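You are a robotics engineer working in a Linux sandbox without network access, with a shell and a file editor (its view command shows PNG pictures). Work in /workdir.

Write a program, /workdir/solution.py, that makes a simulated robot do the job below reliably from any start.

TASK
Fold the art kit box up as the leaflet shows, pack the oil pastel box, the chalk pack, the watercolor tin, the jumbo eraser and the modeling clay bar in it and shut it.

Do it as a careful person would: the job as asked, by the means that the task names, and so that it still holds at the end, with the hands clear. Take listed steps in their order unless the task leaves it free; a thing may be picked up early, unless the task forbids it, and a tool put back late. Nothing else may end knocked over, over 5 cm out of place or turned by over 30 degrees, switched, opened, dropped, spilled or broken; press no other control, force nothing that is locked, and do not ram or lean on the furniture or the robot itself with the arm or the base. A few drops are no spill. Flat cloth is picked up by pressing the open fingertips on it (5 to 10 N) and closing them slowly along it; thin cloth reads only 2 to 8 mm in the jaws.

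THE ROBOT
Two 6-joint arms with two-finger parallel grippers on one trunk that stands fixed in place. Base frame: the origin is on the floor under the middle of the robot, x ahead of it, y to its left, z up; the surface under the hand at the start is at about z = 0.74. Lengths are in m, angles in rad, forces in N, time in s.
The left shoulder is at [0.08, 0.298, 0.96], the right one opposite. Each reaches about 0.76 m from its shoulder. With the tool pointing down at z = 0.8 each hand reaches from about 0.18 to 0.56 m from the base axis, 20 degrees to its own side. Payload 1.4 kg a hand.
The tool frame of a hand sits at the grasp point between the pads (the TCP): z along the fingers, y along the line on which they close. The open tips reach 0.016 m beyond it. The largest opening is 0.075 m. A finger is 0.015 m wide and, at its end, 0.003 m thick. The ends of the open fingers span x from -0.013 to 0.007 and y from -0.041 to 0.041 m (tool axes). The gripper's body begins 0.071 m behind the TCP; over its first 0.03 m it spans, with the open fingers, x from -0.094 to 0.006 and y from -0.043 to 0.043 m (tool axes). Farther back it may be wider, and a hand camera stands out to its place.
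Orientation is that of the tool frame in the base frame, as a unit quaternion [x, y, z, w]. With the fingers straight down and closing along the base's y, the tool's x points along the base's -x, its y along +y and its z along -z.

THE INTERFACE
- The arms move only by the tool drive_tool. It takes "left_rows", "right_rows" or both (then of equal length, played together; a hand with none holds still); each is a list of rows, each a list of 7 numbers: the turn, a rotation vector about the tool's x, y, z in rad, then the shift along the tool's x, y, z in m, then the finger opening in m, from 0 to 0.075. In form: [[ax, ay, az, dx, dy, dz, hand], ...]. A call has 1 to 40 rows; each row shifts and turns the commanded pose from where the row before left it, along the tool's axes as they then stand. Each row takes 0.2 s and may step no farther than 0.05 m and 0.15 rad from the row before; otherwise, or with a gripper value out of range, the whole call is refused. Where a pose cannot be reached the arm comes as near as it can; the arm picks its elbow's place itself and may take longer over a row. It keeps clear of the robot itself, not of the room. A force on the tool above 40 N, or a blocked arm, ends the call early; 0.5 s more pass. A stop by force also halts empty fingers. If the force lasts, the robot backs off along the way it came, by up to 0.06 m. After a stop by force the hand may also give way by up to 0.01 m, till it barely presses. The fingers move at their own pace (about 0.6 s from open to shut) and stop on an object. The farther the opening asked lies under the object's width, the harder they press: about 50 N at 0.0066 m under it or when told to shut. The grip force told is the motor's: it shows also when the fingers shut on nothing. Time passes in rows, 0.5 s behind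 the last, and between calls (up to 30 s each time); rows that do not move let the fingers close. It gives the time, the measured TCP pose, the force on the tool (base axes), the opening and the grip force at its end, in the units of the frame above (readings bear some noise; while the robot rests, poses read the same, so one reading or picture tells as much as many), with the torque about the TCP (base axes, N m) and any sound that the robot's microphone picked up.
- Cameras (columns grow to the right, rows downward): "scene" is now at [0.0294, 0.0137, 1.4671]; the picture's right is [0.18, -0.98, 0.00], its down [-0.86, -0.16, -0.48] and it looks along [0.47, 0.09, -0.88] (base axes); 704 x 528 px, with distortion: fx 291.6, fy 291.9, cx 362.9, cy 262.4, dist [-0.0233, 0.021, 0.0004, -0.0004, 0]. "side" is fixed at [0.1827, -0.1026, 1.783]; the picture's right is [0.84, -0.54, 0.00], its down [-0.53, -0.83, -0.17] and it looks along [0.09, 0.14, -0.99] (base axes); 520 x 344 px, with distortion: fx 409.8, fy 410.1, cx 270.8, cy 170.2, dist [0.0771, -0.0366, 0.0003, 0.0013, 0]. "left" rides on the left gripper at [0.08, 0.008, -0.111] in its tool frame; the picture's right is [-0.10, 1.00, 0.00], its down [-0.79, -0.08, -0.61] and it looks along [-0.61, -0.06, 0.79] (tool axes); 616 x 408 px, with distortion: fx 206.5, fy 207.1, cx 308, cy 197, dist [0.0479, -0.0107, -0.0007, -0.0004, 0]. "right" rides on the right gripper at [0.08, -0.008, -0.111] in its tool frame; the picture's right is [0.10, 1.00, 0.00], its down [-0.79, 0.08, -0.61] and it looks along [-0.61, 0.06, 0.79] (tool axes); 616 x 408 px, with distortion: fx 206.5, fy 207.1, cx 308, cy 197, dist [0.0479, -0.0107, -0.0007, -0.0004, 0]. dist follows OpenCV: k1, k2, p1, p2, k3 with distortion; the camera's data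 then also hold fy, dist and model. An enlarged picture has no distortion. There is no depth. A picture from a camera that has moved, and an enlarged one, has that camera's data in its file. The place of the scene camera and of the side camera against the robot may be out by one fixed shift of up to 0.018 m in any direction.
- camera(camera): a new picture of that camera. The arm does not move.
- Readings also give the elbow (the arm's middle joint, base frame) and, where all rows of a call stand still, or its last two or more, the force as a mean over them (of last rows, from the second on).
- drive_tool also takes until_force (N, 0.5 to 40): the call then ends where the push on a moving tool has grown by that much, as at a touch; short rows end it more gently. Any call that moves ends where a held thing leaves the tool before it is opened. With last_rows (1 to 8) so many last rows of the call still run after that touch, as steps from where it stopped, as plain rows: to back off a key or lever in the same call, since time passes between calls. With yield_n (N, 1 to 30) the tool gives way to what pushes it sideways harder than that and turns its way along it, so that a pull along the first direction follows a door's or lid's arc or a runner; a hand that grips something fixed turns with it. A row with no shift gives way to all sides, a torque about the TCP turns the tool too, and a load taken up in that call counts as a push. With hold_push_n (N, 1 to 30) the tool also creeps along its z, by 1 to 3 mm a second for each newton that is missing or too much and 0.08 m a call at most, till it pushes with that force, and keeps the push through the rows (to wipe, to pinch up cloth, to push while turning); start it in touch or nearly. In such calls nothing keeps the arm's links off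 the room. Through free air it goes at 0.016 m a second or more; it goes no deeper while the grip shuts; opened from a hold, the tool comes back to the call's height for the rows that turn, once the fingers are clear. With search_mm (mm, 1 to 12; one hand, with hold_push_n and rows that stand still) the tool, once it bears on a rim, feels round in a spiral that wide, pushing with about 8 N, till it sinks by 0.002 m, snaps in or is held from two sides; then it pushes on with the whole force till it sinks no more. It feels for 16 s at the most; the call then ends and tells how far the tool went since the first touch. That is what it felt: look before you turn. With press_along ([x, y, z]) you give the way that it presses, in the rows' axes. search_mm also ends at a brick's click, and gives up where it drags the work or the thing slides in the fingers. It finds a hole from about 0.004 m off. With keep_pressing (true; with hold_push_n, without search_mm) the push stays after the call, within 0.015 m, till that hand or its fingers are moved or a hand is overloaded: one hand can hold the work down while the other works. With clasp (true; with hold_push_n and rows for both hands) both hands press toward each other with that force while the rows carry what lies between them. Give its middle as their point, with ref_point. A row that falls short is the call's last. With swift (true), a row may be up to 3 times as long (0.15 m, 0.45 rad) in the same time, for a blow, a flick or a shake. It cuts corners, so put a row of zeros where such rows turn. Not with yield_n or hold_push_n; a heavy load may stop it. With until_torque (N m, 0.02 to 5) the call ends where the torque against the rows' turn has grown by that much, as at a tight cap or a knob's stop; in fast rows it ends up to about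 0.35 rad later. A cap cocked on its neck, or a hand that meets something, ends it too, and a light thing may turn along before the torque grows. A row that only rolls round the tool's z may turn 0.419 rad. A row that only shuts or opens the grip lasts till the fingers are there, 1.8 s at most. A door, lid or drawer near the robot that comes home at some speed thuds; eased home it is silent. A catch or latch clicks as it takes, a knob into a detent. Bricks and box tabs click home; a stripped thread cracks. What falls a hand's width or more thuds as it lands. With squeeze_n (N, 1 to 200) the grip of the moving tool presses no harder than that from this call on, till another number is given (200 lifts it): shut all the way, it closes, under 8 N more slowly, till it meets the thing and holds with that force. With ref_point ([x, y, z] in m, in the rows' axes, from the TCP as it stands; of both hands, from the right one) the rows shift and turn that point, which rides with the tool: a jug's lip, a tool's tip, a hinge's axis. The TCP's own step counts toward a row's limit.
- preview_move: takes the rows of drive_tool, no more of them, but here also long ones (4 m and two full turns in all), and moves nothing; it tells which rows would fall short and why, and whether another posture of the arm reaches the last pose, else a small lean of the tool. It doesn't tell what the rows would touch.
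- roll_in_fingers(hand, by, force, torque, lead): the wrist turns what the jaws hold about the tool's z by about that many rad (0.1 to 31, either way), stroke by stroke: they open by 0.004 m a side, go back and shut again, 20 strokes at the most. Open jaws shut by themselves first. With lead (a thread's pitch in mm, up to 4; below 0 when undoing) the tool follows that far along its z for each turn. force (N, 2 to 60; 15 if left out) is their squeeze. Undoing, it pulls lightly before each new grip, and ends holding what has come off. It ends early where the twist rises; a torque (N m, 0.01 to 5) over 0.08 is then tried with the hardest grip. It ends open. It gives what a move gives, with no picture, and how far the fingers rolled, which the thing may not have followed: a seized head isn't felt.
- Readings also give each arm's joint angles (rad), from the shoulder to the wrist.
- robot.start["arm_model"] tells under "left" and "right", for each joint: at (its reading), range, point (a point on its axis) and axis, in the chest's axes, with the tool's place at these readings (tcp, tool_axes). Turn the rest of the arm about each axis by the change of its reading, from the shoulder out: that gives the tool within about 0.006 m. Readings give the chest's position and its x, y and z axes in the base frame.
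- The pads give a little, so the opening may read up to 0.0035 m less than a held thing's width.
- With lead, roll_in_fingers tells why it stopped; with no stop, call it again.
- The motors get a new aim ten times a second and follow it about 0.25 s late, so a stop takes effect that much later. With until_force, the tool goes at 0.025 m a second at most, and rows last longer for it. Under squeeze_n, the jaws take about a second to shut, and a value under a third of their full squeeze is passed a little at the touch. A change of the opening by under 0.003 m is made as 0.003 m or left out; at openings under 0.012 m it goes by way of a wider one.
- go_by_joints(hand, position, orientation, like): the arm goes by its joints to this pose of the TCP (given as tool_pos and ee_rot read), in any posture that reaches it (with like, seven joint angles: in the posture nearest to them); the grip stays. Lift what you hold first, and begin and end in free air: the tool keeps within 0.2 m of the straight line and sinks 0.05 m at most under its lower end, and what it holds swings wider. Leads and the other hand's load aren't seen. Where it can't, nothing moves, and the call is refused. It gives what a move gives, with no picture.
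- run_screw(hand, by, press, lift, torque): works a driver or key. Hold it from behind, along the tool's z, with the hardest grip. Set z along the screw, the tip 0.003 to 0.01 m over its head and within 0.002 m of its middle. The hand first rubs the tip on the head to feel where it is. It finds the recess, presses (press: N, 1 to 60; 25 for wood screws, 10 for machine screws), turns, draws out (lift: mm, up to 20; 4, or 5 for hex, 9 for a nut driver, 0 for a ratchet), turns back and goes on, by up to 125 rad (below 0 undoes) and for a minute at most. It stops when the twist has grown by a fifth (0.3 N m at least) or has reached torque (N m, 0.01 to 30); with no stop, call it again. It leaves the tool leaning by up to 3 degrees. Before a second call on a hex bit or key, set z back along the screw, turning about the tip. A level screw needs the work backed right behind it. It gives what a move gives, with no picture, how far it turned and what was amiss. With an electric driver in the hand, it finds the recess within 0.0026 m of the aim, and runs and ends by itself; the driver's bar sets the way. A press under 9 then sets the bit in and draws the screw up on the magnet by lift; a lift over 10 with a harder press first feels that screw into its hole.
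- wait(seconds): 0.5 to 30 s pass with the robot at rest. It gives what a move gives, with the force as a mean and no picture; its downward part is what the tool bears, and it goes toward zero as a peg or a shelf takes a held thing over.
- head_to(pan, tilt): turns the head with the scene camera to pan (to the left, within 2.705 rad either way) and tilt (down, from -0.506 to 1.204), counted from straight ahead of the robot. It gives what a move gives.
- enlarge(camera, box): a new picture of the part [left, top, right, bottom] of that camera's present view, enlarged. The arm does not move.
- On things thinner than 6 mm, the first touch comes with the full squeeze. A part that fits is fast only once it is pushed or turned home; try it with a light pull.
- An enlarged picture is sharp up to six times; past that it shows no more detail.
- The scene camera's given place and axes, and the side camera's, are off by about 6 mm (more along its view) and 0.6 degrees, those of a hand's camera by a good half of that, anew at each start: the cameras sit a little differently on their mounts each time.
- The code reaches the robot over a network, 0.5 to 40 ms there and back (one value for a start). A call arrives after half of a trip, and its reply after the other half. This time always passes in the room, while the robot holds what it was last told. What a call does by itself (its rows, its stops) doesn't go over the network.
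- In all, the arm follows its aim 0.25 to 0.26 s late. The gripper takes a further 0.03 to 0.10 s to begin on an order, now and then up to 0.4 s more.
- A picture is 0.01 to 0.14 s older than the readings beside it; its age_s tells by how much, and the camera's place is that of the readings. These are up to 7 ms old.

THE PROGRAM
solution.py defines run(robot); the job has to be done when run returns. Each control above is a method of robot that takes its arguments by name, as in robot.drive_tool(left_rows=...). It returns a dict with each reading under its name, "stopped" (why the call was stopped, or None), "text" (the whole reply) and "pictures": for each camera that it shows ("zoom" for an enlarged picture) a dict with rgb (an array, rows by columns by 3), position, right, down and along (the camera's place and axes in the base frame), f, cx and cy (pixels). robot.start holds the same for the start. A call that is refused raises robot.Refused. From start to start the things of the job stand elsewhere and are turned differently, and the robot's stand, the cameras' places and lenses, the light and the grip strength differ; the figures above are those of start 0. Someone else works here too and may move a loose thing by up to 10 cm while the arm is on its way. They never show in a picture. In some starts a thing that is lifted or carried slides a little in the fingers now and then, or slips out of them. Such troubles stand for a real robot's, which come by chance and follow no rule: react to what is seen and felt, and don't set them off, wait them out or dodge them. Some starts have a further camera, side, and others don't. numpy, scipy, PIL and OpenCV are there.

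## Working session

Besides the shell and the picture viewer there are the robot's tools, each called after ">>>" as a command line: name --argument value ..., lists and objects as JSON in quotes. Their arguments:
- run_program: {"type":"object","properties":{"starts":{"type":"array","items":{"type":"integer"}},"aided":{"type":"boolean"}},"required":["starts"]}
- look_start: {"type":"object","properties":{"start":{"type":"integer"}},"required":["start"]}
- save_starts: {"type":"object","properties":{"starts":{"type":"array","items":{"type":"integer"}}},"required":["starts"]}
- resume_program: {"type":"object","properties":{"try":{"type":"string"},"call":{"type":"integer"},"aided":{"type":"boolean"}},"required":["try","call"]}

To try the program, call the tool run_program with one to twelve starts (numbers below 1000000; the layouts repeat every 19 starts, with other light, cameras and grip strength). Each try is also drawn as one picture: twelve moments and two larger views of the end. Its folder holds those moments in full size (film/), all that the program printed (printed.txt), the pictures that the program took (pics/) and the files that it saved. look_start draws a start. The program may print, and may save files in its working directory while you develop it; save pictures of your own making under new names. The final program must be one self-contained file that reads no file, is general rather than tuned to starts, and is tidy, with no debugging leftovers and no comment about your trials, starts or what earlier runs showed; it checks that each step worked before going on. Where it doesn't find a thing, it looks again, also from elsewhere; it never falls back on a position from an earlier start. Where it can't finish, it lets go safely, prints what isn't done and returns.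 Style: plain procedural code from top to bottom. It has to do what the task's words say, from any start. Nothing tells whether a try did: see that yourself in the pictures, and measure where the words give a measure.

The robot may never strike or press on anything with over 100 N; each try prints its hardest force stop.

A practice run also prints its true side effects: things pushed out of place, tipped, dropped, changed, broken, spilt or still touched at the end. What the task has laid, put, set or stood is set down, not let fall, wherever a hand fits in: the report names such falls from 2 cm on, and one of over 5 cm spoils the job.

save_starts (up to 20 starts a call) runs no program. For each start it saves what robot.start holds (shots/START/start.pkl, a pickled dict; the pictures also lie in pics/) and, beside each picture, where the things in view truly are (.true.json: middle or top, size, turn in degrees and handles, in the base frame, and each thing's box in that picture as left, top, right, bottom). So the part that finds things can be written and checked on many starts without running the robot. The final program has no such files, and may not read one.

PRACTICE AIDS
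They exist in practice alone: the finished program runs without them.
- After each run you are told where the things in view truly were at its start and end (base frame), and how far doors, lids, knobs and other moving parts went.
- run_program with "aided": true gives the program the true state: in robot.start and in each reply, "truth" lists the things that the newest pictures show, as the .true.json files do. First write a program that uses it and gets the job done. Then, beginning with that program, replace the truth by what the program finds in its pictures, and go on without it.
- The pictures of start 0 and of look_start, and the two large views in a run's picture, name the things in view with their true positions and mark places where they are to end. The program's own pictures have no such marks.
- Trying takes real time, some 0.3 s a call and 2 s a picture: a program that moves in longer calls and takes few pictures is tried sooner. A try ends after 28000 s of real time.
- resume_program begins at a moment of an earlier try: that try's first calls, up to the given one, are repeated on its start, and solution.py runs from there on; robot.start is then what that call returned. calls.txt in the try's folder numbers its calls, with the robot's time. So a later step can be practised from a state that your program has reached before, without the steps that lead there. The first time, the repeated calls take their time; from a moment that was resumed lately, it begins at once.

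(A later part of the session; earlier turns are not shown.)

```bash
cd /workdir; cat src/c_move.py; cat src/f_pack.py
```

```text
# ---------------------------------------------------------------- moving
# A stop on a hand's way is a dict: the tool's true pose T, the opening w, and the force f that
# the tool point `at` is to exert there. The soft joints are told so much beyond it as that takes.

class Trouble(Exception):
    """A step did not go as it should."""


class NoPosture(Trouble):
    """The arms cannot get there."""


S = {}      # what is known: the robot, its last readings and commands, the box, the calibration


def stop(point, R, w=0, force=(0, 0, 0), finger=0, other=(0, 0, 0)):
    """The fingertip at a point (box frame); finger: +1 or -1 for the pad of one finger, 0 for the middle.
    `other` is the force that the other finger exerts."""
    at = TIP + finger * w / 2000 * V
    T = pose(R, np.asarray(point, float) / 1000 - R @ at)
    load = np.array([np.add(force, other), np.cross(-finger * w / 1000 * R[:, 1], other)])
    return dict(T=S['box'] @ T, w=w / 1000, f=(load @ S['box'][:3, :3].T).ravel(), at=at)


def stacked(path):
    return {k: np.array([p[k] for p in path]) for k in ('T', 'w', 'f', 'at')}


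def joint_error(hand, q):
    """By how much the joints truly stand beyond their readings."""
    return S['offset'][hand] + S['sag'][hand] * weight_torques(hand, q)


def joints_told(hand, p):
    q = joints_for(hand, p['T'])
    return q - joint_error(hand, q) + push_torques(hand, q, p['at'], p['f']) * (1 / STIFFNESS + FLEX)


def read_pose(hand):
    r = S['reading']
    return pose(Rotation.from_quat(r[hand + '_ee_rot']).as_matrix(), r[hand + '_tool_pos'])


def joints_under_load(hand):
    """The joints' readings, less what they give under the push of the tool."""
    q = joints_for(hand, read_pose(hand))
    return q - FLEX * STIFFNESS * (joints_for(hand, S['told'][hand]) - q - LAG * S['slip'][hand])


def true_pose(hand):
    q = joints_under_load(hand)
    return tool_at(hand, q + joint_error(hand, q))


def in_box(points):
    return carry(np.linalg.inv(S['box']), points) * 1000


def in_room(points):
    return carry(S['box'], np.asarray(points, float) / 1000)


def fingertip(hand):
    return in_box(carry(true_pose(hand), S['aim'][hand]['at']))


def start_from_reading(hand):
    S['told'][hand] = read_pose(hand)
    S['slip'][hand] = np.zeros(6)
    w = S['aim'][hand]['w'] if hand in S['aim'] else min(S['reading'][hand + '_gripper_width'], 0.075)
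    S['aim'][hand] = dict(T=true_pose(hand), w=w, f=np.zeros(6), at=TIP)


def call(name, **arguments):
    try:
        reply = getattr(S['robot'], name)(**arguments)
    except S['robot'].Refused as refusal:
        raise Trouble(f'{name} was refused: {refusal}')
    if 'left_tool_pos' in reply:
        S['reading'] = reply
    return reply


def distance(A, B):
    return np.linalg.norm(A[:3, 3] - B[:3, 3]), Rotation.from_matrix(A[:3, :3].T @ B[:3, :3]).magnitude()


def between(A, B, t):
    spin = Rotation.from_matrix(A[:3, :3].T @ B[:3, :3]).as_rotvec()
    return pose(A[:3, :3] @ Rotation.from_rotvec(t * spin).as_matrix(), A[:3, 3] + t * (B[:3, 3] - A[:3, 3]))


def blend(a, b, t):
    p = {k: a[k] + (b[k] - a[k]) * t for k in ('w', 'f', 'at')}
    p['T'] = between(a['T'], b['T'], t)
    p['T'][:3, 3] += (1 - t) * carry(a['T'], a['at']) + t * carry(b['T'], b['at']) - carry(p['T'], p['at'])
    return p


def rows_for(poses, openings, start):
    steps = np.linalg.inv(np.array([start] + poses[:-1])) @ np.array(poses)
    spins = Rotation.from_matrix(steps[:, :3, :3]).as_rotvec()
    return np.c_[spins, steps[:, :3, 3], np.clip(openings, 0, 0.075)].tolist()


def play(states, holding, options):
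    """Drive through these states (hand -> told pose, aim, friction) in rows of the allowed size."""
    rows, before = [], S['told']
    for state in states:
        splits = int(max(max(np.array(distance(before[h], state[h][0])) / [0.0495, 0.149]) for h in state)) + 1
        rows += [{h: (between(before[h], told, k / splits), aim, slip) for h, (told, aim, slip) in state.items()}
                 for k in range(1, splits + 1)]
        before = {h: state[h][0] for h in state}
    for first in range(0, len(rows), 40):
        part = rows[first:first + 40]
        arguments = {h + '_rows': rows_for([row[h][0] for row in part], [row[h][1]['w'] for row in part],
                                           S['told'][h]) for h in part[0]}
        reply = call('drive_tool', **arguments, **options)
        stopped = reply['stopped']
        S['adrift'] |= bool(stopped) or 'out of reach' in reply['text']
        done = re.search(r'row (\d+)', stopped or '')
        done = min(int(done[1]), len(part)) if done else len(part)
        for h in part[0]:
            S['told'][h], S['aim'][h], S['slip'][h] = part[done - 1][h]
        if stopped:
            idle = {h: (S['told'][h], S['aim'][h], S['slip'][h]) for h in HANDS}
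            for h in HANDS:
                start_from_reading(h)
            if holding or 'left the tool' not in stopped:
                raise Trouble(stopped)
            return play([idle | row for row in rows[first + done:]] or [idle], holding, options)


def go(paths, step=30, rest=0, holding=False, **options):
    """Play the hands' paths (hand -> list of stops) together, so many mm a row at most."""
    aim, slip = ({h: S[k][h] for h in paths} for k in ('aim', 'slip'))
    states = []
    for i in range(max(len(path) for path in paths.values())):
        begin, end = dict(aim), {h: path[min(i, len(path) - 1)] for h, path in paths.items()}
        parts = max(np.ceil(max(np.array([*distance(begin[h]['T'], end[h]['T']),
                                          np.linalg.norm(begin[h]['f'] - end[h]['f'])])
                                / [step / 1000, 0.125, 3])) for h in paths)
        for t in np.arange(1, max(parts, 1) + 1) / max(parts, 1):
            states.append({})
            for h in paths:
                p = blend(begin[h], end[h], t)
                moved = joints_for(h, p['T']) - joints_for(h, aim[h]['T'])
                aim[h], slip[h] = p, np.clip(slip[h] + moved / 0.002, -1, 1)
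                q = joints_told(h, p) + LAG * slip[h]
                if min(margin(q), margin(joints_for(h, p['T']))) < 0.005:
                    raise Trouble(f'the {h} hand cannot reach')
                states[-1][h] = tool_at(h, q), p, slip[h]
    play(states + states[-1:] * rest, holding, options)


def move(hand, *path, **options):
    go({hand: path}, **options)


def rehearse(*parts):
    """Make sure that the arms can play these parts (hand -> stops), one after the other, from where they are."""
    states = [{h: (S['told'][h], S['aim'][h]['w']) for h in HANDS}]
    for paths in parts:
        for i in range(max(len(path) for path in paths.values())):
            stops = {h: path[min(i, len(path) - 1)] for h, path in paths.items()}
            state = states[-1] | {h: (tool_at(h, joints_told(h, p)), p['w']) for h, p in stops.items()}
            states += [state] * any(not np.allclose(state[h][0], states[-1][h][0]) for h in HANDS)
    states = [states[k] for k in np.linspace(0, len(states) - 1, min(len(states), 40)).astype(int)]
    rows = {h + '_rows': rows_for(*map(list, zip(*[state[h] for state in states])), S['told'][h]) for h in HANDS}
    answer = call('preview_move', **rows)['text']
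    if 'fall short' in answer:
        raise Trouble('no way for the arms: ' + answer[:200])


def raised(p, mm, w=None):
    """The same stop, higher and with no push."""
    return dict(p, T=pose(np.eye(3), mm / 1000 * Z) @ p['T'], f=np.zeros(6), w=p['w'] if w is None else w / 1000)


def parked(hand):
    """Out of the scene camera's way, with the hand's camera on the box."""
    s = 1 if hand == 'left' else -1
    R = axes([0.3, -0.22 * s, -0.8], heading(180 - 30 * s))
    return dict(T=pose(R, [0.33, 0.4 * s - 0.1, TABLE + 0.28]), w=0, f=np.zeros(6), at=TIP)


def aloft(hand, p, height):
    """The stop raised to this height at least, as near to that as the joints allow."""
    p = raised(p, 1000 * max(height - carry(p['T'], TIP)[2], 0))
    q = np.clip(joints_for(hand, p['T']), LOW + [0.1, 0.1, 0.5, 0.1, 0.1, 0.05], HIGH - [0.1, 0.1, 0.1, 0.1, 0.1, 0.05])
    return dict(p, T=tool_at(hand, q))


def flight(hand, start, goal, height, count):
    """Up to a safe height, across by the joints, and down to the goal."""
    up, over = aloft(hand, start, height), aloft(hand, goal, height)
    q = np.linspace(joints_for(hand, up['T']), joints_for(hand, over['T']), count + 1)[1:]
    return [up] + [aloft(hand, dict(over, T=T), height) for T in tool_at(hand, q)] + [goal]


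def least_gap(starts, paths):
    """Least room between the arms while they play these paths together."""
    count, c = max(len(path) for path in paths.values()), {}
    for h in HANDS:
        path = [starts[h]] + paths.get(h, [])
        p = stacked(path + path[-1:] * (count + 1 - len(path)))
        q = joints_told(h, p)
        c[h] = balls(h, np.linspace(q[:-1], q[1:], 4)[1:], np.maximum(p['w'][:-1], p['w'][1:]))
    apart = np.linalg.norm(c['left'][..., None, :] - c['right'][..., None, :, :], axis=-1)
    return (apart - RADII - RADII[:, None]).min() + 0.008


def travel(goals):
    """Take hands (hand -> stop) through free air: together if there is room, else one after the other."""
    height = in_room([0, 0, max(120, 45 + max(carry(frame, PANEL_POINTS[name])[:, 2].max()
                                              for name, frame in panel_frames(S['angles']).items()))])[2]
    orders = [[goals]]
    for h in goals:
        mine, others = {h: goals[h]}, {k: goals[k] for k in goals if k != h}
        orders += [[mine, others], [{h: parked(h)}, others, mine]]
    rated = []
    for order in orders:
        now, legs, gap = dict(S['aim']), [], 1
        for leg in filter(None, order):
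            turns = max(np.abs(joints_for(h, now[h]['T']) - joints_for(h, leg[h]['T'])).max() for h in leg)
            legs.append({h: flight(h, now[h], leg[h], height, int(turns / 0.1) + 1) for h in leg})
            gap = min(gap, least_gap(now, legs[-1]))
            now.update(leg)
        rated.append((min(gap, 0.02) - 0.001 * len(legs), legs))
    for paths in max(rated, key=lambda way: way[0])[1]:
        rehearse(paths)
        go(paths, step=45)


def park_by_joints(hand):
    """This also tells the arm anew where it is to be; after a stop, that is only roughly known."""
    q = joints_told(hand, parked(hand))
    T = tool_at(hand, q)
    call('go_by_joints', hand=hand, position=T[:3, 3].tolist(), orientation=Rotation.from_matrix(T[:3, :3]).as_quat().tolist(),
         like=np.insert(q, 2, 0).tolist())
    S['told'][hand], S['aim'][hand] = T, dict(parked(hand), w=S['aim'][hand]['w'])


def park():
    """Take both hands to their parking places; where the way is barred, straight up and then by the joints."""
    try:
        travel({h: parked(h) for h in HANDS})
    except Trouble:
        S['adrift'] = True
    waiting = list(HANDS) * S['adrift']
    for hand in waiting * 2:
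        if hand in waiting:
            with suppress(Trouble):
                here = read_pose(hand)
                if here[2, 3] < TABLE + 0.2:
                    lift = min(TABLE + 0.2 - here[2, 3], 0.15) * here[2, :3]
                    call('drive_tool', **{hand + '_rows': [[0, 0, 0, *lift / 6, S['aim'][hand]['w']]] * 6})
                    start_from_reading(hand)
                park_by_joints(hand)
                waiting.remove(hand)
    if waiting:
        raise Trouble('the hands cannot get clear')
    S['adrift'] = False


def let_go():
    """Take the push off each hand that is down, open it a little and draw it back."""
    for hand in HANDS:
        loose = raised(S['aim'][hand], 0, max(1000 * S['aim'][hand]['w'], S['reading'][hand + '_gripper_width'] * 1000 + 8))
        loose['w'] = min(loose['w'], 0.075)
        if distance(loose['T'], parked(hand)['T'])[0] > 0.03:
            for away in (raised(dict(loose, T=loose['T'] @ pose(np.eye(3), -0.045 * Z)), 10), raised(loose, 30)):
                with suppress(Trouble):
                    move(hand, loose, loose, away, step=15, squeeze_n=200)
                    break


# ---------------------------------------------------------------- choosing postures

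def whim(*shape):
    """Added to the costs of ways and places, so that after a failure another one is tried."""
    return S['failures'] * S['dice'].random(shape)


def leaflet_gap(points):
    """How far these points lie in front of the leaflet, which leans back from its foot, or beside it."""
    x, y, z = np.moveaxis(carry(np.linalg.inv(S['leaflet']), points), -1, 0)
    return np.maximum(0.4 * z - x, np.abs(y) - LEAFLET_WIDTH / 2 - 0.01)


def room_around(c):
    """Room between an arm's balls and the stand or the leaflet."""
    return np.minimum(trunk_gap(c), (leaflet_gap(c) - RADII).min(-1) + 0.01)


def box_cloud(*states, names=PANELS):
    """These panels where they stand off the table, in each set of crease angles, for distance queries."""
    points = [carry(frame, PANEL_POINTS[name]) for angles in states
              for name, frame in panel_frames(angles).items() if name in names]
    points = np.concatenate(points)
    return cKDTree(in_room(np.r_[points[points[:, 2] > 8], [[0, 0, 2000]]]))


def overreach(hand, q):
    """How far the tool is told to go (q[1:]) beyond where it is (q[0]); by too much, the arm counts as blocked."""
    places = tool_at(hand, q)[..., :3, 3]
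    return np.linalg.norm(places[1:] - places[0], axis=-1).max(0)


def holds(hand, spots, force, cloud, clear=0.016):
    """Ways to press the shut fingers on one of these spots (u, v, z, cost), the best first."""
    tilts = [-Z] + [swing(t, -Z, heading(a)) for t in (8, 16, 24, 32, 40) for a in range(0, 360, 30)]
    R = np.array([axes(z, heading(a)) for z in tilts for a in range(0, 360, 20)])
    R, spot = np.tile(R, (len(spots), 1, 1)), np.repeat(np.array(spots, float), len(R), 0)
    p = dict(T=S['box'] @ pose(R, spot[:, :3] / 1000 - R @ TIP), f=np.r_[S['box'][:3, :3] @ force, 0, 0, 0], at=TIP)
    q = np.array([joints_for(hand, p['T']), joints_told(hand, p), joints_told(hand, dict(p, f=p['f'] * np.r_[Z, Z]))])
    room, beyond = margin(q).min(0), overreach(hand, q)
    cost = spot[:, 3] + 10 * beyond + 5 * np.maximum(0.25 - room, 0) + whim(len(room)) / 3
    good = np.flatnonzero((room > 0.1) & (beyond < 0.1))
    good = good[np.argsort(cost[good])]
    c = balls(hand, q[:2, good], 0)
    over_table = (c[0, :, :, 2] - RADII)[:, BALLS[:, 3] != 14].min(1) - S['box'][2, 3]
    off_box = (cloud.query(c[0], distance_upper_bound=0.1)[0] - RADII).min(1)
    free = (np.minimum(room_around(c[0]), trunk_gap(c[1])) > clear) & (over_table > 0.015) & (off_box > 0.012)
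    return dict(R=R[good[free]], spot=spot[good[free], :3], cost=cost[good[free]], balls=c[:, free])


def reachable(ways):
    """Those of the ways (cost, hand, stops by stage) that the arm can go, the best first, with the arm's balls."""
    rated = []
    for cost, hand, stops in ways:
< truncated lines 333-386 >
...(spot + shift - hover * unit(shift) + (15 + hover) * Z, R)])))
    _, hand, way, _ = reachable(ways)[0]
    travel({hand: way['near'][0], OTHER[hand]: parked(OTHER[hand])})
    rehearse({hand: way['land'] + way['pull']})
    move(hand, *way['land'], *way['pull'], *way['leave'], step=8)


def carry_box(goal):
    """Take the box by a side wall and slide it to this place."""
    shifts = [between(S['box'], goal, t) @ np.linalg.inv(S['box']) for t in np.linspace(0, 1.08, 6)]

    def stops(hand, side, along, v, slant):
        point = on_panel(side, ((SIDE_U + 29) * (1 if side == 'far' else -1), v)) + S['floor'][hand] * Z
        grip = stop(point, axes(swing(slant, -Z, -along), swing(slant, along, -Z)))
        way = [dict(grip, T=shift @ grip['T']) for shift in shifts]
        return dict(near=[raised(grip, 45, 40)], take=[raised(grip, 0, 40)] + [grip] * 4, slide=way,
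                    leave=[raised(way[-1], 0, 30)] * 3 + [raised(way[-1], 45, 30)])

    def with_lid(cost, hand, stops, c):
        ends = np.array([c[0, 1], carry(np.linalg.inv(shifts[-1]), c[0, -2])])
        return cost + 200 * max(0.015 - (lid.query(ends)[0] - RADII).min(), 0)

    lid = box_cloud(S['angles'], names=('lid', 'flap', 'far wing', 'near wing'))
    ways = reachable([(abs(slant - 10) / 20 + abs(v) / 40, hand, stops(hand, side, along, v, slant))
                      for side in ('far', 'near') if S['angles'][side] > 70 for hand in HANDS
                      for along in (V, -V) for v in (-20, 0, 20) for slant in (-10, 0, 10, 20, 30)])
    _, hand, way, _ = min(ways, key=lambda way: with_lid(*way))
    travel({hand: way['near'][0], OTHER[hand]: parked(OTHER[hand])})
    rehearse({hand: way['take'] + way['slide']})
    move(hand, *way['take'], *way['slide'], *way['leave'], step=15)


def has_wall():
    return max(S['angles']['far'], S['angles']['near']) > 70


def move_box(goal):
    if has_wall():
        carry_box(goal)
    else:
        drag([(u, v, CARD, np.hypot(u, v + 70) / 80) for u in (-40, 0) for v in (-70, -30, 10)], in_box(goal[:3, 3]), 8)
    S['box'] = goal


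def place_costs(places, best):
    """How unfit these places (x, y, degrees) are for the box: off the best one, or too near the other things."""
    boxes = pose(turn(2, np.radians(places[:, 2])), places * [1, 1, 0] + TABLE * Z)
    rim = carry(frames_for(angle_row())[RIM_PANEL], RIM)[::3]
    points = carry(boxes[:, None], rim / 1000)
    costs = np.linalg.norm((places - best) / [0.025, 0.04, 10], axis=1) + 200 * np.maximum(0.015 - leaflet_gap(points).min(1), 0)
    if S['mat']:
        mat = np.concatenate([carry(T, grid(span(0.07, 0.02), span(0.02, 0.02), [0])) for T in S['mat'].values()])
        gaps = cKDTree(mat[:, :2]).query(points[:, rim[:, 2] < 40, :2], distance_upper_bound=0.05)[0].min(1)
        costs += 200 * np.maximum((0.03 if S['angles']['top'] < 25 else 0.015) - gaps, 0) + 15 * (gaps < 0.01)
    return boxes, costs


def best_plan(planner, names, best, moves):
    """The plan for folding one of these creases, and the place where the box should lie for it."""
    here = S['box']
    now = np.array([*here[:2, 3], np.degrees(np.arctan2(here[1, 0], here[0, 0]))])
    places = np.r_[[now], grid(np.arange(max(0.33, S['first x'] - 0.09), 0.47, 0.0125), np.arange(-0.26, -0.06, 0.02),
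                               np.arange(-36, 13, 4.) if has_wall() else now[2:])]
    boxes, costs = place_costs(places, best)
    costs[1:] += (1.5 if has_wall() else 5) + 2 * moves + whim(len(costs) - 1) - S['failures']
    found, tried = (np.inf,), []
    for k in np.argsort(costs):
        if costs[k] + 1.5 > found[0] or len(tried) >= (10 if found[0] < 7.5 else 36):
            break
        if k == 0 or all(np.abs((places[k] - other) / [0.02, 0.03, 7]).max() > 1 for other in tried):
            tried.append(places[k])
            S['box'] = boxes[k]
            for name in names:
                with suppress(Trouble):
                    plan = planner(name)
                    found = min(found, (costs[k] + plan['cost'], plan, boxes[k] if k else None), key=lambda f: f[0])
                    if plan['cost'] < 2.5:
                        break
    S['box'] = here
    if len(found) == 1:
        raise NoPosture('no posture found')
    return found[1:]


# ---------------------------------------------------------------- packing

MAT = 5.0
# Length, width and height; hue and its leeway; range of saturation; the squeeze that it takes; its place and way in the box.
SUPPLIES = {
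    'chalk pack': dict(size=(85, 44, 21), hue=(130, 45), saturation=(0.12, 1), squeeze=12, slot=(38, -15), way=U),
    'watercolor tin': dict(size=(100, 40, 17), hue=(222, 22), saturation=(0.24, 1), squeeze=12, slot=(36, 38), way=U),
    'modeling clay bar': dict(size=(75, 28, 20), hue=(32, 24), saturation=(0.42, 1), squeeze=6, slot=(22, -62), way=U),
    'oil pastel box': dict(size=(90, 50, 18), hue=(288, 48), saturation=(0.15, 1), squeeze=12, slot=(-58, -28), way=V),
    'jumbo eraser': dict(size=(62, 26, 18), hue=(352, 30), saturation=(0.1, 0.66), squeeze=6, slot=(-56, 45), way=U)}


def likeness(view, name):
    """How much each pixel looks like a thing's colour, or like white print or glare on it."""
    def disc(mm):
        return cv2.getStructuringElement(cv2.MORPH_ELLIPSE, (int(mm * view['scale']) | 1,) * 2)

    hue, saturation, value = cv2.split(cv2.cvtColor(view['rgb'].astype(np.float32), cv2.COLOR_RGB2HSV))
    (middle, leeway), (least, most) = SUPPLIES[name]['hue'], SUPPLIES[name]['saturation']
    like = np.prod(np.clip([3 - 3 * np.abs((hue - middle + 180) % 360 - 180) / leeway, (saturation - least) / 0.1,
                            (most - saturation) / 0.1 + 1, (saturation * value - 12) / 12], 0, 1), 0)
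    like = cv2.morphologyEx(like, cv2.MORPH_OPEN, disc(1.5))
    pale = np.clip((value * (1 - saturation) - 150) / 60, 0, 0.7)
    return cv2.morphologyEx(np.maximum(like, np.minimum(pale, cv2.dilate(like, disc(12)))), cv2.MORPH_CLOSE, disc(15))


def spot_supply(view, name, around, reach):
    """The pose (x along its length) of this thing near a point of the room, or None: a patch of its colour
    and shape, with white print on it and nothing gaudy around it."""
    half = np.array(SUPPLIES[name]['size']) / 2000
    origin = pose(np.eye(3), [*around[:2], TABLE + MAT / 1000 + half[2]])
    like, white, gaudy = likeness(view, name), view['rgb'].min(2).astype(float), np.ptp(view['rgb'], axis=2).astype(float)
    sharp = cv2.GaussianBlur(like, (0, 0), 1.2 * view['scale'])
    ends, sides = (grid([-1, 1], [-0.7, -0.25, 0.25, 0.7])[:, k] for k in ([0, 1], [1, 0]))

    def ring(mm, level):
        return np.c_[np.r_[ends, sides] * half[:2] + mm / 1000 * np.trunc(np.r_[ends, sides]), np.full(16, level * half[2])]

    def seen(image, rows, *points):
        spots = pixels(view, carry(slid(origin, rows)[:, None], np.concatenate(points)), view['eye'])
        return np.where(((spots > 0) & (spots < image.shape[::-1])).all(-1), sample(image, spots), 0.4)

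    def fit(rows):
        like = seen(sharp, rows, ring(-9, 1), ring(-2.5, 1), ring(2.5, 1), ring(2.5, -1)).reshape(-1, 4, 4, 4)
        steps = like[:, :2].mean((1, 3)) - like[:, 2:].min(1).mean(2)
        return (steps.mean(1) + np.minimum(steps.min(1), 0.5)) / 1.5

    places = span(1000 * reach, 5)
    rows = grid(places, places, [0])
    plan = seen(sharp, rows, [half * Z]).reshape(len(places), -1)
    blobs = gaussian_filter(plan, 95 * half[0]) - 0.7 * gaussian_filter(plan, 190 * half[0])
    rows = rows[np.argsort(-(blobs * (blobs == maximum_filter(blobs, 7))).ravel())[:7]]
    for steps in (grid(span(12, 6), span(12, 6), span(84, 12)), *[k * grid(*[span(2, 1)] * 3) for k in (3, 2, 1)]):
        rows = np.array([best_of(row + steps, fit) for row in rows])
    lettering = np.diff(np.percentile(seen(white, rows, grid(span(0.8, 0.1), span(0.8, 0.2), [1]) * half), [30, 92], 1), axis=0)[0]
    beside = seen(gaudy, rows, ring(5, 1), ring(5, -1)).reshape(-1, 2, 4, 4).min(1).mean(2).max(1)
    away = np.hypot(*rows.T[:2])
    merits = fit(rows) - np.maximum(50 - lettering, 0) / 150 * np.clip(away / 100, 0.4, 1) - np.maximum(beside - 45, 0) / 100 - away / 2500
    k = merits.argmax()
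    return slid(origin, rows[k]) if merits[k] > 0.55 else None


def find_supplies(names, elsewhere):
    """Look for these things with the head's camera and, if need be, with the left hand's from several sides."""
    def search(view, around, reach):
        for name in set(names) - set(found):
            T = spot_supply(view, name, S['supplies'][name][:3, 3] if name in S['supplies'] else around, reach)
            found.update({} if T is None else {name: T})

    found, around = {}, np.array([0.42, 0.2, TABLE])
    search(take_view('scene', around + grid([-0.27, 0.3], [-0.45, 0.3], [0])), around, 0.32)
    if len(found) >= 2:
        around = np.median([T[:3, 3] for T in found.values()], 0)
    for x in (0.22, 0.4, 0.6) * elsewhere:
        if len(found) < len(names):
            area = grid([x - 0.06, x, x + 0.06], around[1] + span(0.1, 0.05), [TABLE])
            tips = grid([0.25, 0.33, 0.41, 0.49], [around[1], around[1] + 0.08], [TABLE + 0.15])
            with suppress(Trouble):
                travel({'left': view_stops('left', tips, area, 1)[0]})
                search(take_view('left', np.r_[area - 0.06 * (U + V), area + 0.06 * (U + V)]), area.mean(0), 0.2)
    S['supplies'].update(found)
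    S['mat'] = found | S['mat']
    return found


def lies_in_box(name):
    length, width, _ = SUPPLIES[name]['size']
    corners = in_box(carry(S['supplies'][name], grid([-length, length], [-width, width], [0]) / 2000))
    return np.all(np.abs(corners[:, :2]) < [SIDE_U + 2, FRONT_V + 2])


def packing_stops(hand, name, middle, length, slot, slant, lean):
    """Take a thing (its middle's place under it, the way of its length) across its width and set it on its slot."""
    width = SUPPLIES[name]['size'][1]

    def at(foot, along, w, up=0, leaning=0, press=0):
        down = swing(leaning, swing(slant, -Z, -along), np.cross(Z, along))
        low = 4 + abs(np.sin(np.radians(leaning))) * width / 2
        return stop(foot + (low + up + S['floor'][hand]) * Z, axes(down, swing(slant, along, -Z)), w, -press * Z)

    place, wide = np.array([*SUPPLIES[name]['slot'], CARD]), min(width + 22, 75)
    inward = np.clip(1000 * (0.4 - in_room(middle)[0]), -40, 40) * S['box'][0, :3]
    over = [at(middle + inward, length, 0, 80), at(place, slot, 0, 80)]
    q = np.linspace(*[joints_for(hand, p['T']) for p in over], 12)[1:-1]
    across = [dict(over[0], T=pose(turn(2, np.arctan2(*T[1::-1, 1]) - np.arctan2(*over[0]['T'][1::-1, 1]))
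                                   @ over[0]['T'][:3, :3], [*T[:2, 3], over[0]['T'][2, 3]])) for T in tool_at(hand, q)]
    return dict(near=[at(middle, length, 75, 45, lean)], down=[at(middle, length, wide, 30, lean), at(middle, length, wide, 0, lean)],
                grip=[at(middle, length, 0, 0, lean)], lift=[at(middle, length, 0, 32, lean), over[0]],
                across=across + over[1:], lower=[at(place, slot, 0, 8)], land=[at(place, slot, 0, -2), at(place, slot, 0, -2, press=2)],
                leave=[at(place, slot, width + 5, -1)] * 4 + [at(place, slot, width + 5, 25), at(place, slot, width + 5, 66)])


def packing_ways(name):
    T = np.linalg.inv(S['box']) @ S['supplies'][name]
    middle = T[:3, 3] * [1000, 1000, 0] + MAT * Z
    leans = np.degrees(np.arcsin(span(10, 5) / SUPPLIES[name]['size'][1]))
    return [(abs(slant) / 30 + abs(lean) / 5 + (hand == 'right'), hand,
             packing_stops(hand, name, middle, a * T[:3, 0], b * SUPPLIES[name]['way'], slant, lean))
            for hand in HANDS for a in (1, -1) for b in (1, -1) for slant in (0, 10, 20, 28, -10, -20) for lean in leans]


def plan_packing(name):
    cost, hand, way, _ = reachable(packing_ways(name))[0]
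    return dict(cost=cost, hand=hand, way=way)


def pack(name):
    """Go over a thing, look at it closely, take it and set it in the box."""
    _, hand, way = plan_packing(name).values()
    for _ in range(3):
        if distance(S['aim'][hand]['T'], way['near'][0]['T'])[0] > 0.01:
            travel({hand: way['near'][0], OTHER[hand]: parked(OTHER[hand])})
        before = S['supplies'][name]
        T = spot_supply(take_view(hand, carry(before, grid([-0.08, 0.07], [-0.1, 0.1], [0]))), name, before[:3, 3], 0.04)
        if T is None and name not in S['missed']:
            S['missed'].add(name)
            raise Trouble(f'the {name} is not where it was')
        if T is None:
            break
        S['supplies'][name] = T
        _, hand, way = plan_packing(name).values()
        if np.all(np.array(distance(S['aim'][hand]['T'], way['near'][0]['T'])) < [0.02, 0.25]):
            break
    rehearse({hand: [p for stage in ('near', 'down', 'lift', 'across', 'land') for p in way[stage]]})
    move(hand, *way['near'], *way['down'], step=10)
    move(hand, *way['grip'], rest=7, squeeze_n=SUPPLIES[name]['squeeze'])
    if not 12 < 1000 * S['reading'][hand + '_gripper_width'] < SUPPLIES[name]['size'][1] + 10:
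        raise Trouble(f'no hold on the {name}')
    move(hand, *way['lift'], *way['across'], *way['lower'], holding=True, step=20)
    move(hand, *way['land'], holding=True, step=3)
    if S['reading'][hand + '_gripper_width'] < 0.012:
        raise Trouble(f'the {name} has slipped out')
    if fingertip(hand)[2] > 35:
        move(hand, *way['across'][::-1], *way['lift'][::-1], *way['grip'], holding=True, step=12)
        raise Trouble(f'something is in the way of the {name}')
    move(hand, *way['leave'], step=12, squeeze_n=200)
    S['supplies'][name] = S['box'] @ pose(axes(Z, SUPPLIES[name]['way']), np.array([*SUPPLIES[name]['slot'], CARD]) / 1000)
    S['packed'].add(name)


def draw_in(name):
    """Slide a thing that lies too far off, or too near the stand, toward the middle of the left hand's reach:
    with the fingertips behind it or, if they cannot get there, on top of it."""
    T, (_, width, height) = S['supplies'][name], SUPPLIES[name]['size']
    way = T[:3, 1] * np.sign(T[0, 1] * (0.4 - T[0, 3])) @ S['box'][:3, :3]
    foot, shift = in_box(T[:3, 3]) * [1, 1, 0], np.clip(1000 * abs(T[0, 3] - 0.4) - 90, 70, 160) * way
    try:
        drag([(*(foot - (width / 2 + gap) * way), (15 - gap) / 5) for gap in (15, 9)], shift, 0, MAT + 5)
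    except NoPosture:
        drag([(*(foot + (MAT + height) * Z + d * width * way), 3 * abs(d + 0.1)) for d in (-0.2, 0, 0.2, 0.35)],
             shift, SUPPLIES[name]['squeeze'])


def bring_in_reach(name):
    """Move the box if that is enough for packing this thing; else move the thing."""
    goal = None
    with suppress(NoPosture):
        reachable([(cost, hand, dict(take=way['near'] + way['down'] + way['lift'])) for cost, hand, way in packing_ways(name)])
        goal = best_plan(plan_packing, [name], PACKING_PLACE, 0)[1]
    if goal is None:
        draw_in(name)
    else:
        move_box(goal)
```

```bash
cd /workdir; for n in 56 61 41; do echo "##### $n"; grep "^==\|^look\|trouble\|TROUBLE\|CRASH\|^plan" runs/107_start$n/out.txt | cut -c1-175 | tail -n 62; done | cut -c1-175 | head -80
```

```text
##### 56
look 15 @216 m0.98 0.402 -0.102 -9 front=10(9) top=52(53) inner=1(1) | err [-0 0] -0.3
== 557.4 inner {'front': 43, 'top': 55, 'inner': 3} 1s
plan 0.75 left [0 143 50] [[-1.0, 0.0, 0.0], [-0.0, -0.09, -1.0]] [  0. -60.   3.] [[-0.5, 0.86, 0.14], [-0.07, 0.12, -0.99]]
look 16 @226 m0.99 0.402 -0.102 -9 front=43(43) top=56(52) inner=-3(1) | err [-0 0] -0.3
== 585.0 inner {'far': 90, 'near': 90, 'far front': 90, 'near front': 90, 'front': 90, 'top': 82, 'inner': 97} 1s
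plan 1.65 left [-7 163 79] [[-0.94, -0.0, -0.34], [0.22, -0.77, -0.6]] [  0. -65.   3.] [[-0.81, -0.49, -0.31], [0.0, 0.53, -0.85]]
look 17 @241 m0.95 0.403 -0.103 -9 front=89(90) top=85(81) inner=99(98) far=90(90) far_front=100(90) near=91(90) near_front=-12(90) | err [-0 1] -0.4
== 614.4 back {'back': 4, 'lid': 5} 1s
plan 1.03 right [7 -334 17] [[-0.97, 0.21, -0.14], [0.16, 0.07, -0.98]] [  0. -20.   3.] [[-0.85, 0.37, -0.38], [0.41, 0.0, -0.91]]
look 18 @253 m0.99 0.403 -0.102 -9 back=-0(-0) lid=6(5) far_front=90(90) near_front=90(90) | err [-0 1] -0.4
== 636.9 back {'back': 20, 'lid': 23} 2s
plan 1.81 right [-6 -367 47] [[-0.98, -0.0, -0.21], [0.13, 0.77, -0.63]] [0. 5. 3.] [[-0.96, 0.0, -0.28], [0.28, 0.0, -0.96]]
look 19 @263 m0.95 0.403 -0.104 -9 back=14(19) lid=30(22) | err [-1 -1] -1.0
== 665.3 back move 0.414 -0.080 -24 1s
look 20 @269 m0.98 0.414 -0.079 -24 lid=23(22) | err [0 0] -0.5
== 682.7 back {'back': 42, 'lid': 27} 1s
plan 1.15 right [0 -343 156] [[-1.0, -0.0, 0.0], [-0.0, 0.71, -0.71]] [ 0. 35.  3.] [[-0.93, -0.35, -0.09], [0.12, -0.07, -0.99]]
look 21 @280 m0.98 0.414 -0.078 -24 back=42(90) lid=25(26) far_back=79(90) near_back=80(90) | err [0 1] -0.6
== 716.1 far wing {'far wing': 70} 1s
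plan 1.13 right [134 -200 205] [[-1.0, -0.0, 0.0], [0.0, 0.38, -0.92]] [  0. -20.   3.] [[-0.9, 0.35, -0.26], [0.28, 0.0, -0.96]]
look 22 @290 m0.98 0.413 -0.078 -24 far_wing=70(71) far_back=79(86) near_back=80(85) | err [-1 1] -0.1
== 747.6 far wing {'far wing': 99} 1s
plan 1.52 right [162 -167 206] [[-0.21, -0.9, -0.38], [-0.0, 0.38, -0.92]] [  0. -20.   3.] [[-0.9, 0.35, -0.26], [0.28, 0.0, -0.96]]
look 23 @300 m0.96 0.412 -0.079 -25 far_wing=98(98) far_back=79(86) near_back=80(85) | err [0 0] -0.5
== 775.9 near wing {'near wing': 70} 1s
plan 1.25 right [-157 -199 190] [[0.87, -0.21, 0.46], [0.5, 0.35, -0.79]] [ 0. 10.  3.] [[-0.99, -0.03, -0.13], [0.14, -0.24, -0.96]]
look 24 @310 m0.94 0.412 -0.079 -25 far_back=80(85) near_wing=66(70) | err [0 0] -0.6
== 809.9 near wing {'near wing': 99} 1s
plan 3.1 right [-166 -156 199] [[0.18, -0.98, 0.09], [0.1, -0.07, -0.99]] [-50. -20.   3.] [[-0.96, 0.25, -0.16], [-0.0, -0.53, -0.85]]
look 25 @324 m0.96 0.418 -0.061 -8 back=30(30) far_back=77(83) near_wing=40(40) | err [-1 0] -0.2
== 840.4 near wing move 0.427 -0.080 -20 2s
look 26 @330 m0.96 0.428 -0.077 -20 far_back=77(83) | err [-1 1] -0.0
== 868.0 near wing {'back': 42, 'lid': 27} 1s
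plan 1.99 right [30 -307 203] [[-1.0, 0.0, 0.0], [0.0, 0.71, -0.71]] [ 0. 35.  3.] [[-0.99, -0.03, -0.13], [0.14, -0.24, -0.96]]
look 27 @341 m0.97 0.429 -0.076 -20 back=42(90) lid=26(25) far_back=78(90) near_back=83(90) | err [0 1] -0.5
== 901.4 near wing {'near wing': 70} 1s
plan 1.26 right [-128 -183 212] [[0.76, -0.6, -0.24], [-0.0, 0.38, -0.93]] [ 0. 10.  3.] [[-0.76, 0.6, -0.26], [0.14, -0.24, -0.96]]
look 28 @351 m0.98 0.429 -0.076 -20 far_back=78(90) near_wing=70(70) near_back=83(90) | err [0 1] -0.6
== 930.4 near wing move 0.414 -0.080 -28 2s
look 29 @357 m0.98 0.416 -0.081 -28 far_back=78(86) | err [-0 1] 0.2
== 952.9 near wing {'near wing': 99} 1s
plan 1.79 right [-164 -164 203] [[0.2, -0.97, -0.16], [0.05, 0.17, -0.98]] [-50. -50.   3.] [[-1.0, -0.01, -0.07], [0.07, -0.12, -0.99]]
look 30 @367 m0.95 0.416 -0.080 -27 back=27(27) lid=17(17) far_back=78(83) near_wing=66(66) | err [1 1] -0.6
== 982.9 near wing {'back': 42, 'lid': 27} 1s
plan 1.55 right [-0 -334 170] [[-1.0, 0.0, 0.0], [-0.0, 0.71, -0.71]] [ 0. 35.  3.] [[-0.99, -0.03, -0.13], [0.14, -0.24, -0.96]]
look 31 @378 m0.94 0.417 -0.079 -27 back=43(41) lid=23(25) far_back=78(85) near_back=84(90) | err [1 1] -0.7
== 1016.0 near wing {'near wing': 99} 1s
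plan 2.72 right [-164 -162 204] [[0.2, -0.97, -0.15], [0.05, 0.17, -0.98]] [-50. -50.   3.] [[-1.0, -0.01, -0.07], [0.07, -0.12, -0.99]]
look 32 @388 m0.95 0.416 -0.078 -25 back=28(28) lid=17(17) far_back=78(83) near_wing=62(62) | err [-1 1] -0.3
== 1046.2 near wing {'back': 42, 'lid': 27} 1s
plan 1.84 right [30 -330 176] [[-1.0, 0.0, 0.0], [-0.0, 0.71, -0.71]] [ 0. 35.  3.] [[-0.99, -0.03, -0.13], [0.14, -0.24, -0.96]]
look 33 @399 m0.94 0.417 -0.078 -25 back=43(90) lid=24(25) far_back=78(85) near_back=84(90) | err [-0 1] -0.2
== 1078.9 near wing {'near wing': 99} 5s
plan 3.99 right [-166 -150 201] [[0.18, -0.98, 0.12], [0.1, -0.11, -0.99]] [-50.  10.   3.] [[-0.03, 0.81, -0.58], [-0.32, -0.56, -0.77]]
look 34 @409 m0.96 0.417 -0.078 -25 back=27(28) lid=17(16) far_back=78(83) near_wing=64(64) | err [0 1] -0.7
== 1113.9 near wing {'back': 42, 'lid': 27} 1s
plan 1.92 right [0 -333 173] [[-1.0, 0.0, 0.0], [-0.0, 0.71, -0.71]] [ 0. 35.  3.] [[-0.93, 0.3, -0.21], [0.14, -0.24, -0.96]]
look 35 @420 m0.97 0.417 -0.077 -25 back=42(90) lid=26(25) far_back=78(85) near_back=84(90) | err [-0 1] -0.6
== 1146.9 near wing {'near wing': 99} 3s
plan 3.52 right [-166 -146 200] [[0.18, -0.97, 0.14], [0.1, -0.13, -0.99]] [-50.  10.   3.] [[-0.03, 0.81, -0.58], [-0.32, -0.56, -0.77]]
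look 36 @431 m0.95 0.421 -0.076 -22 back=27(28) lid=18(17) far_back=78(85) near_wing=64(64) | err [0 1] -0.6
TROUBLE 431 could not fold near wing
##### 61
plan 1.34 left [-1 171 41] [[-0.96, -0.0, -0.28], [0.27, -0.1, -0.96]] [  0. -25.   3.] [[-0.77, 0.64, 0.02], [0.07, 0.12, -0.99]]
look 12 @195 m0.99 0.397 -0.162 0 front=10(9) top=53(55) inner=1(1) near=93(85) near_front=89(83) | err [-1 -0] -0.4
== 545.0 inner move 0.405 -0.100 -8 1s
look 13 @201 m0.96 0.403 -0.104 -8 near=93(85) near_front=89(83) | err [-1 -1] 0.2
== 560.7 inner {'front': 43, 'top': 55, 'inner': 3} 1s
plan 0.71 left [0 142 46] [[-1.0, 0.0, 0.0], [-0.0, -0.09, -1.0]] [  0. -60.   3.] [[-0.5, 0.86, 0.14], [-0.07, 0.12, -0.99]]
look 14 @211 m0.97 0.403 -0.104 -8 front=44(43) top=55(55) inner=2(1) near=93(85) near_front=90(83) | err [-0 -1] 0.2
== 587.9 inner {'far': 90, 'near': 90, 'far front': 90, 'near front': 90, 'front': 90, 'top': 82, 'inner': 97} 1s
plan 1.62 left [-7 163 75] [[-0.94, -0.0, -0.34], [0.22, -0.77, -0.6]] [  0. -45.   3.] [[-0.96, -0.21, -0.17], [0.0, 0.64, -0.77]]
look 15 @226 m0.99 0.403 -0.104 -8 front=89(90) top=85(82) inner=99(98) far=90(90) far_front=100(90) near=92(90) near_front=90(90) | err [-1 -2] -0.4
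== 619.2 back {'back': 4, 'lid': 5} 1s
plan 0.97 right [7 -334 14] [[-0.97, 0.21, -0.14], [0.16, 0.07, -0.98]] [  0. -20.   3.] [[-0.19, 0.9, -0.4], [-0.0, -0.41, -0.91]]
look 16 @238 m0.99 0.402 -0.104 -8 back=-0(-0) lid=5(4) far_front=90(90) | err [-1 -1] -0.4
== 641.9 back {'back': 4, 'lid': 5} 1s
plan 0.97 right [7 -334 14] [[-0.97, 0.21, -0.14], [0.16, 0.07, -0.98]] [  0. -20.   3.] [[-0.19, 0.9, -0.4], [-0.0, -0.41, -0.91]]
look 17 @250 m0.99 0.403 -0.104 -8 back=-0(-0) lid=5(4) | err [-1 -1] -0.4
```

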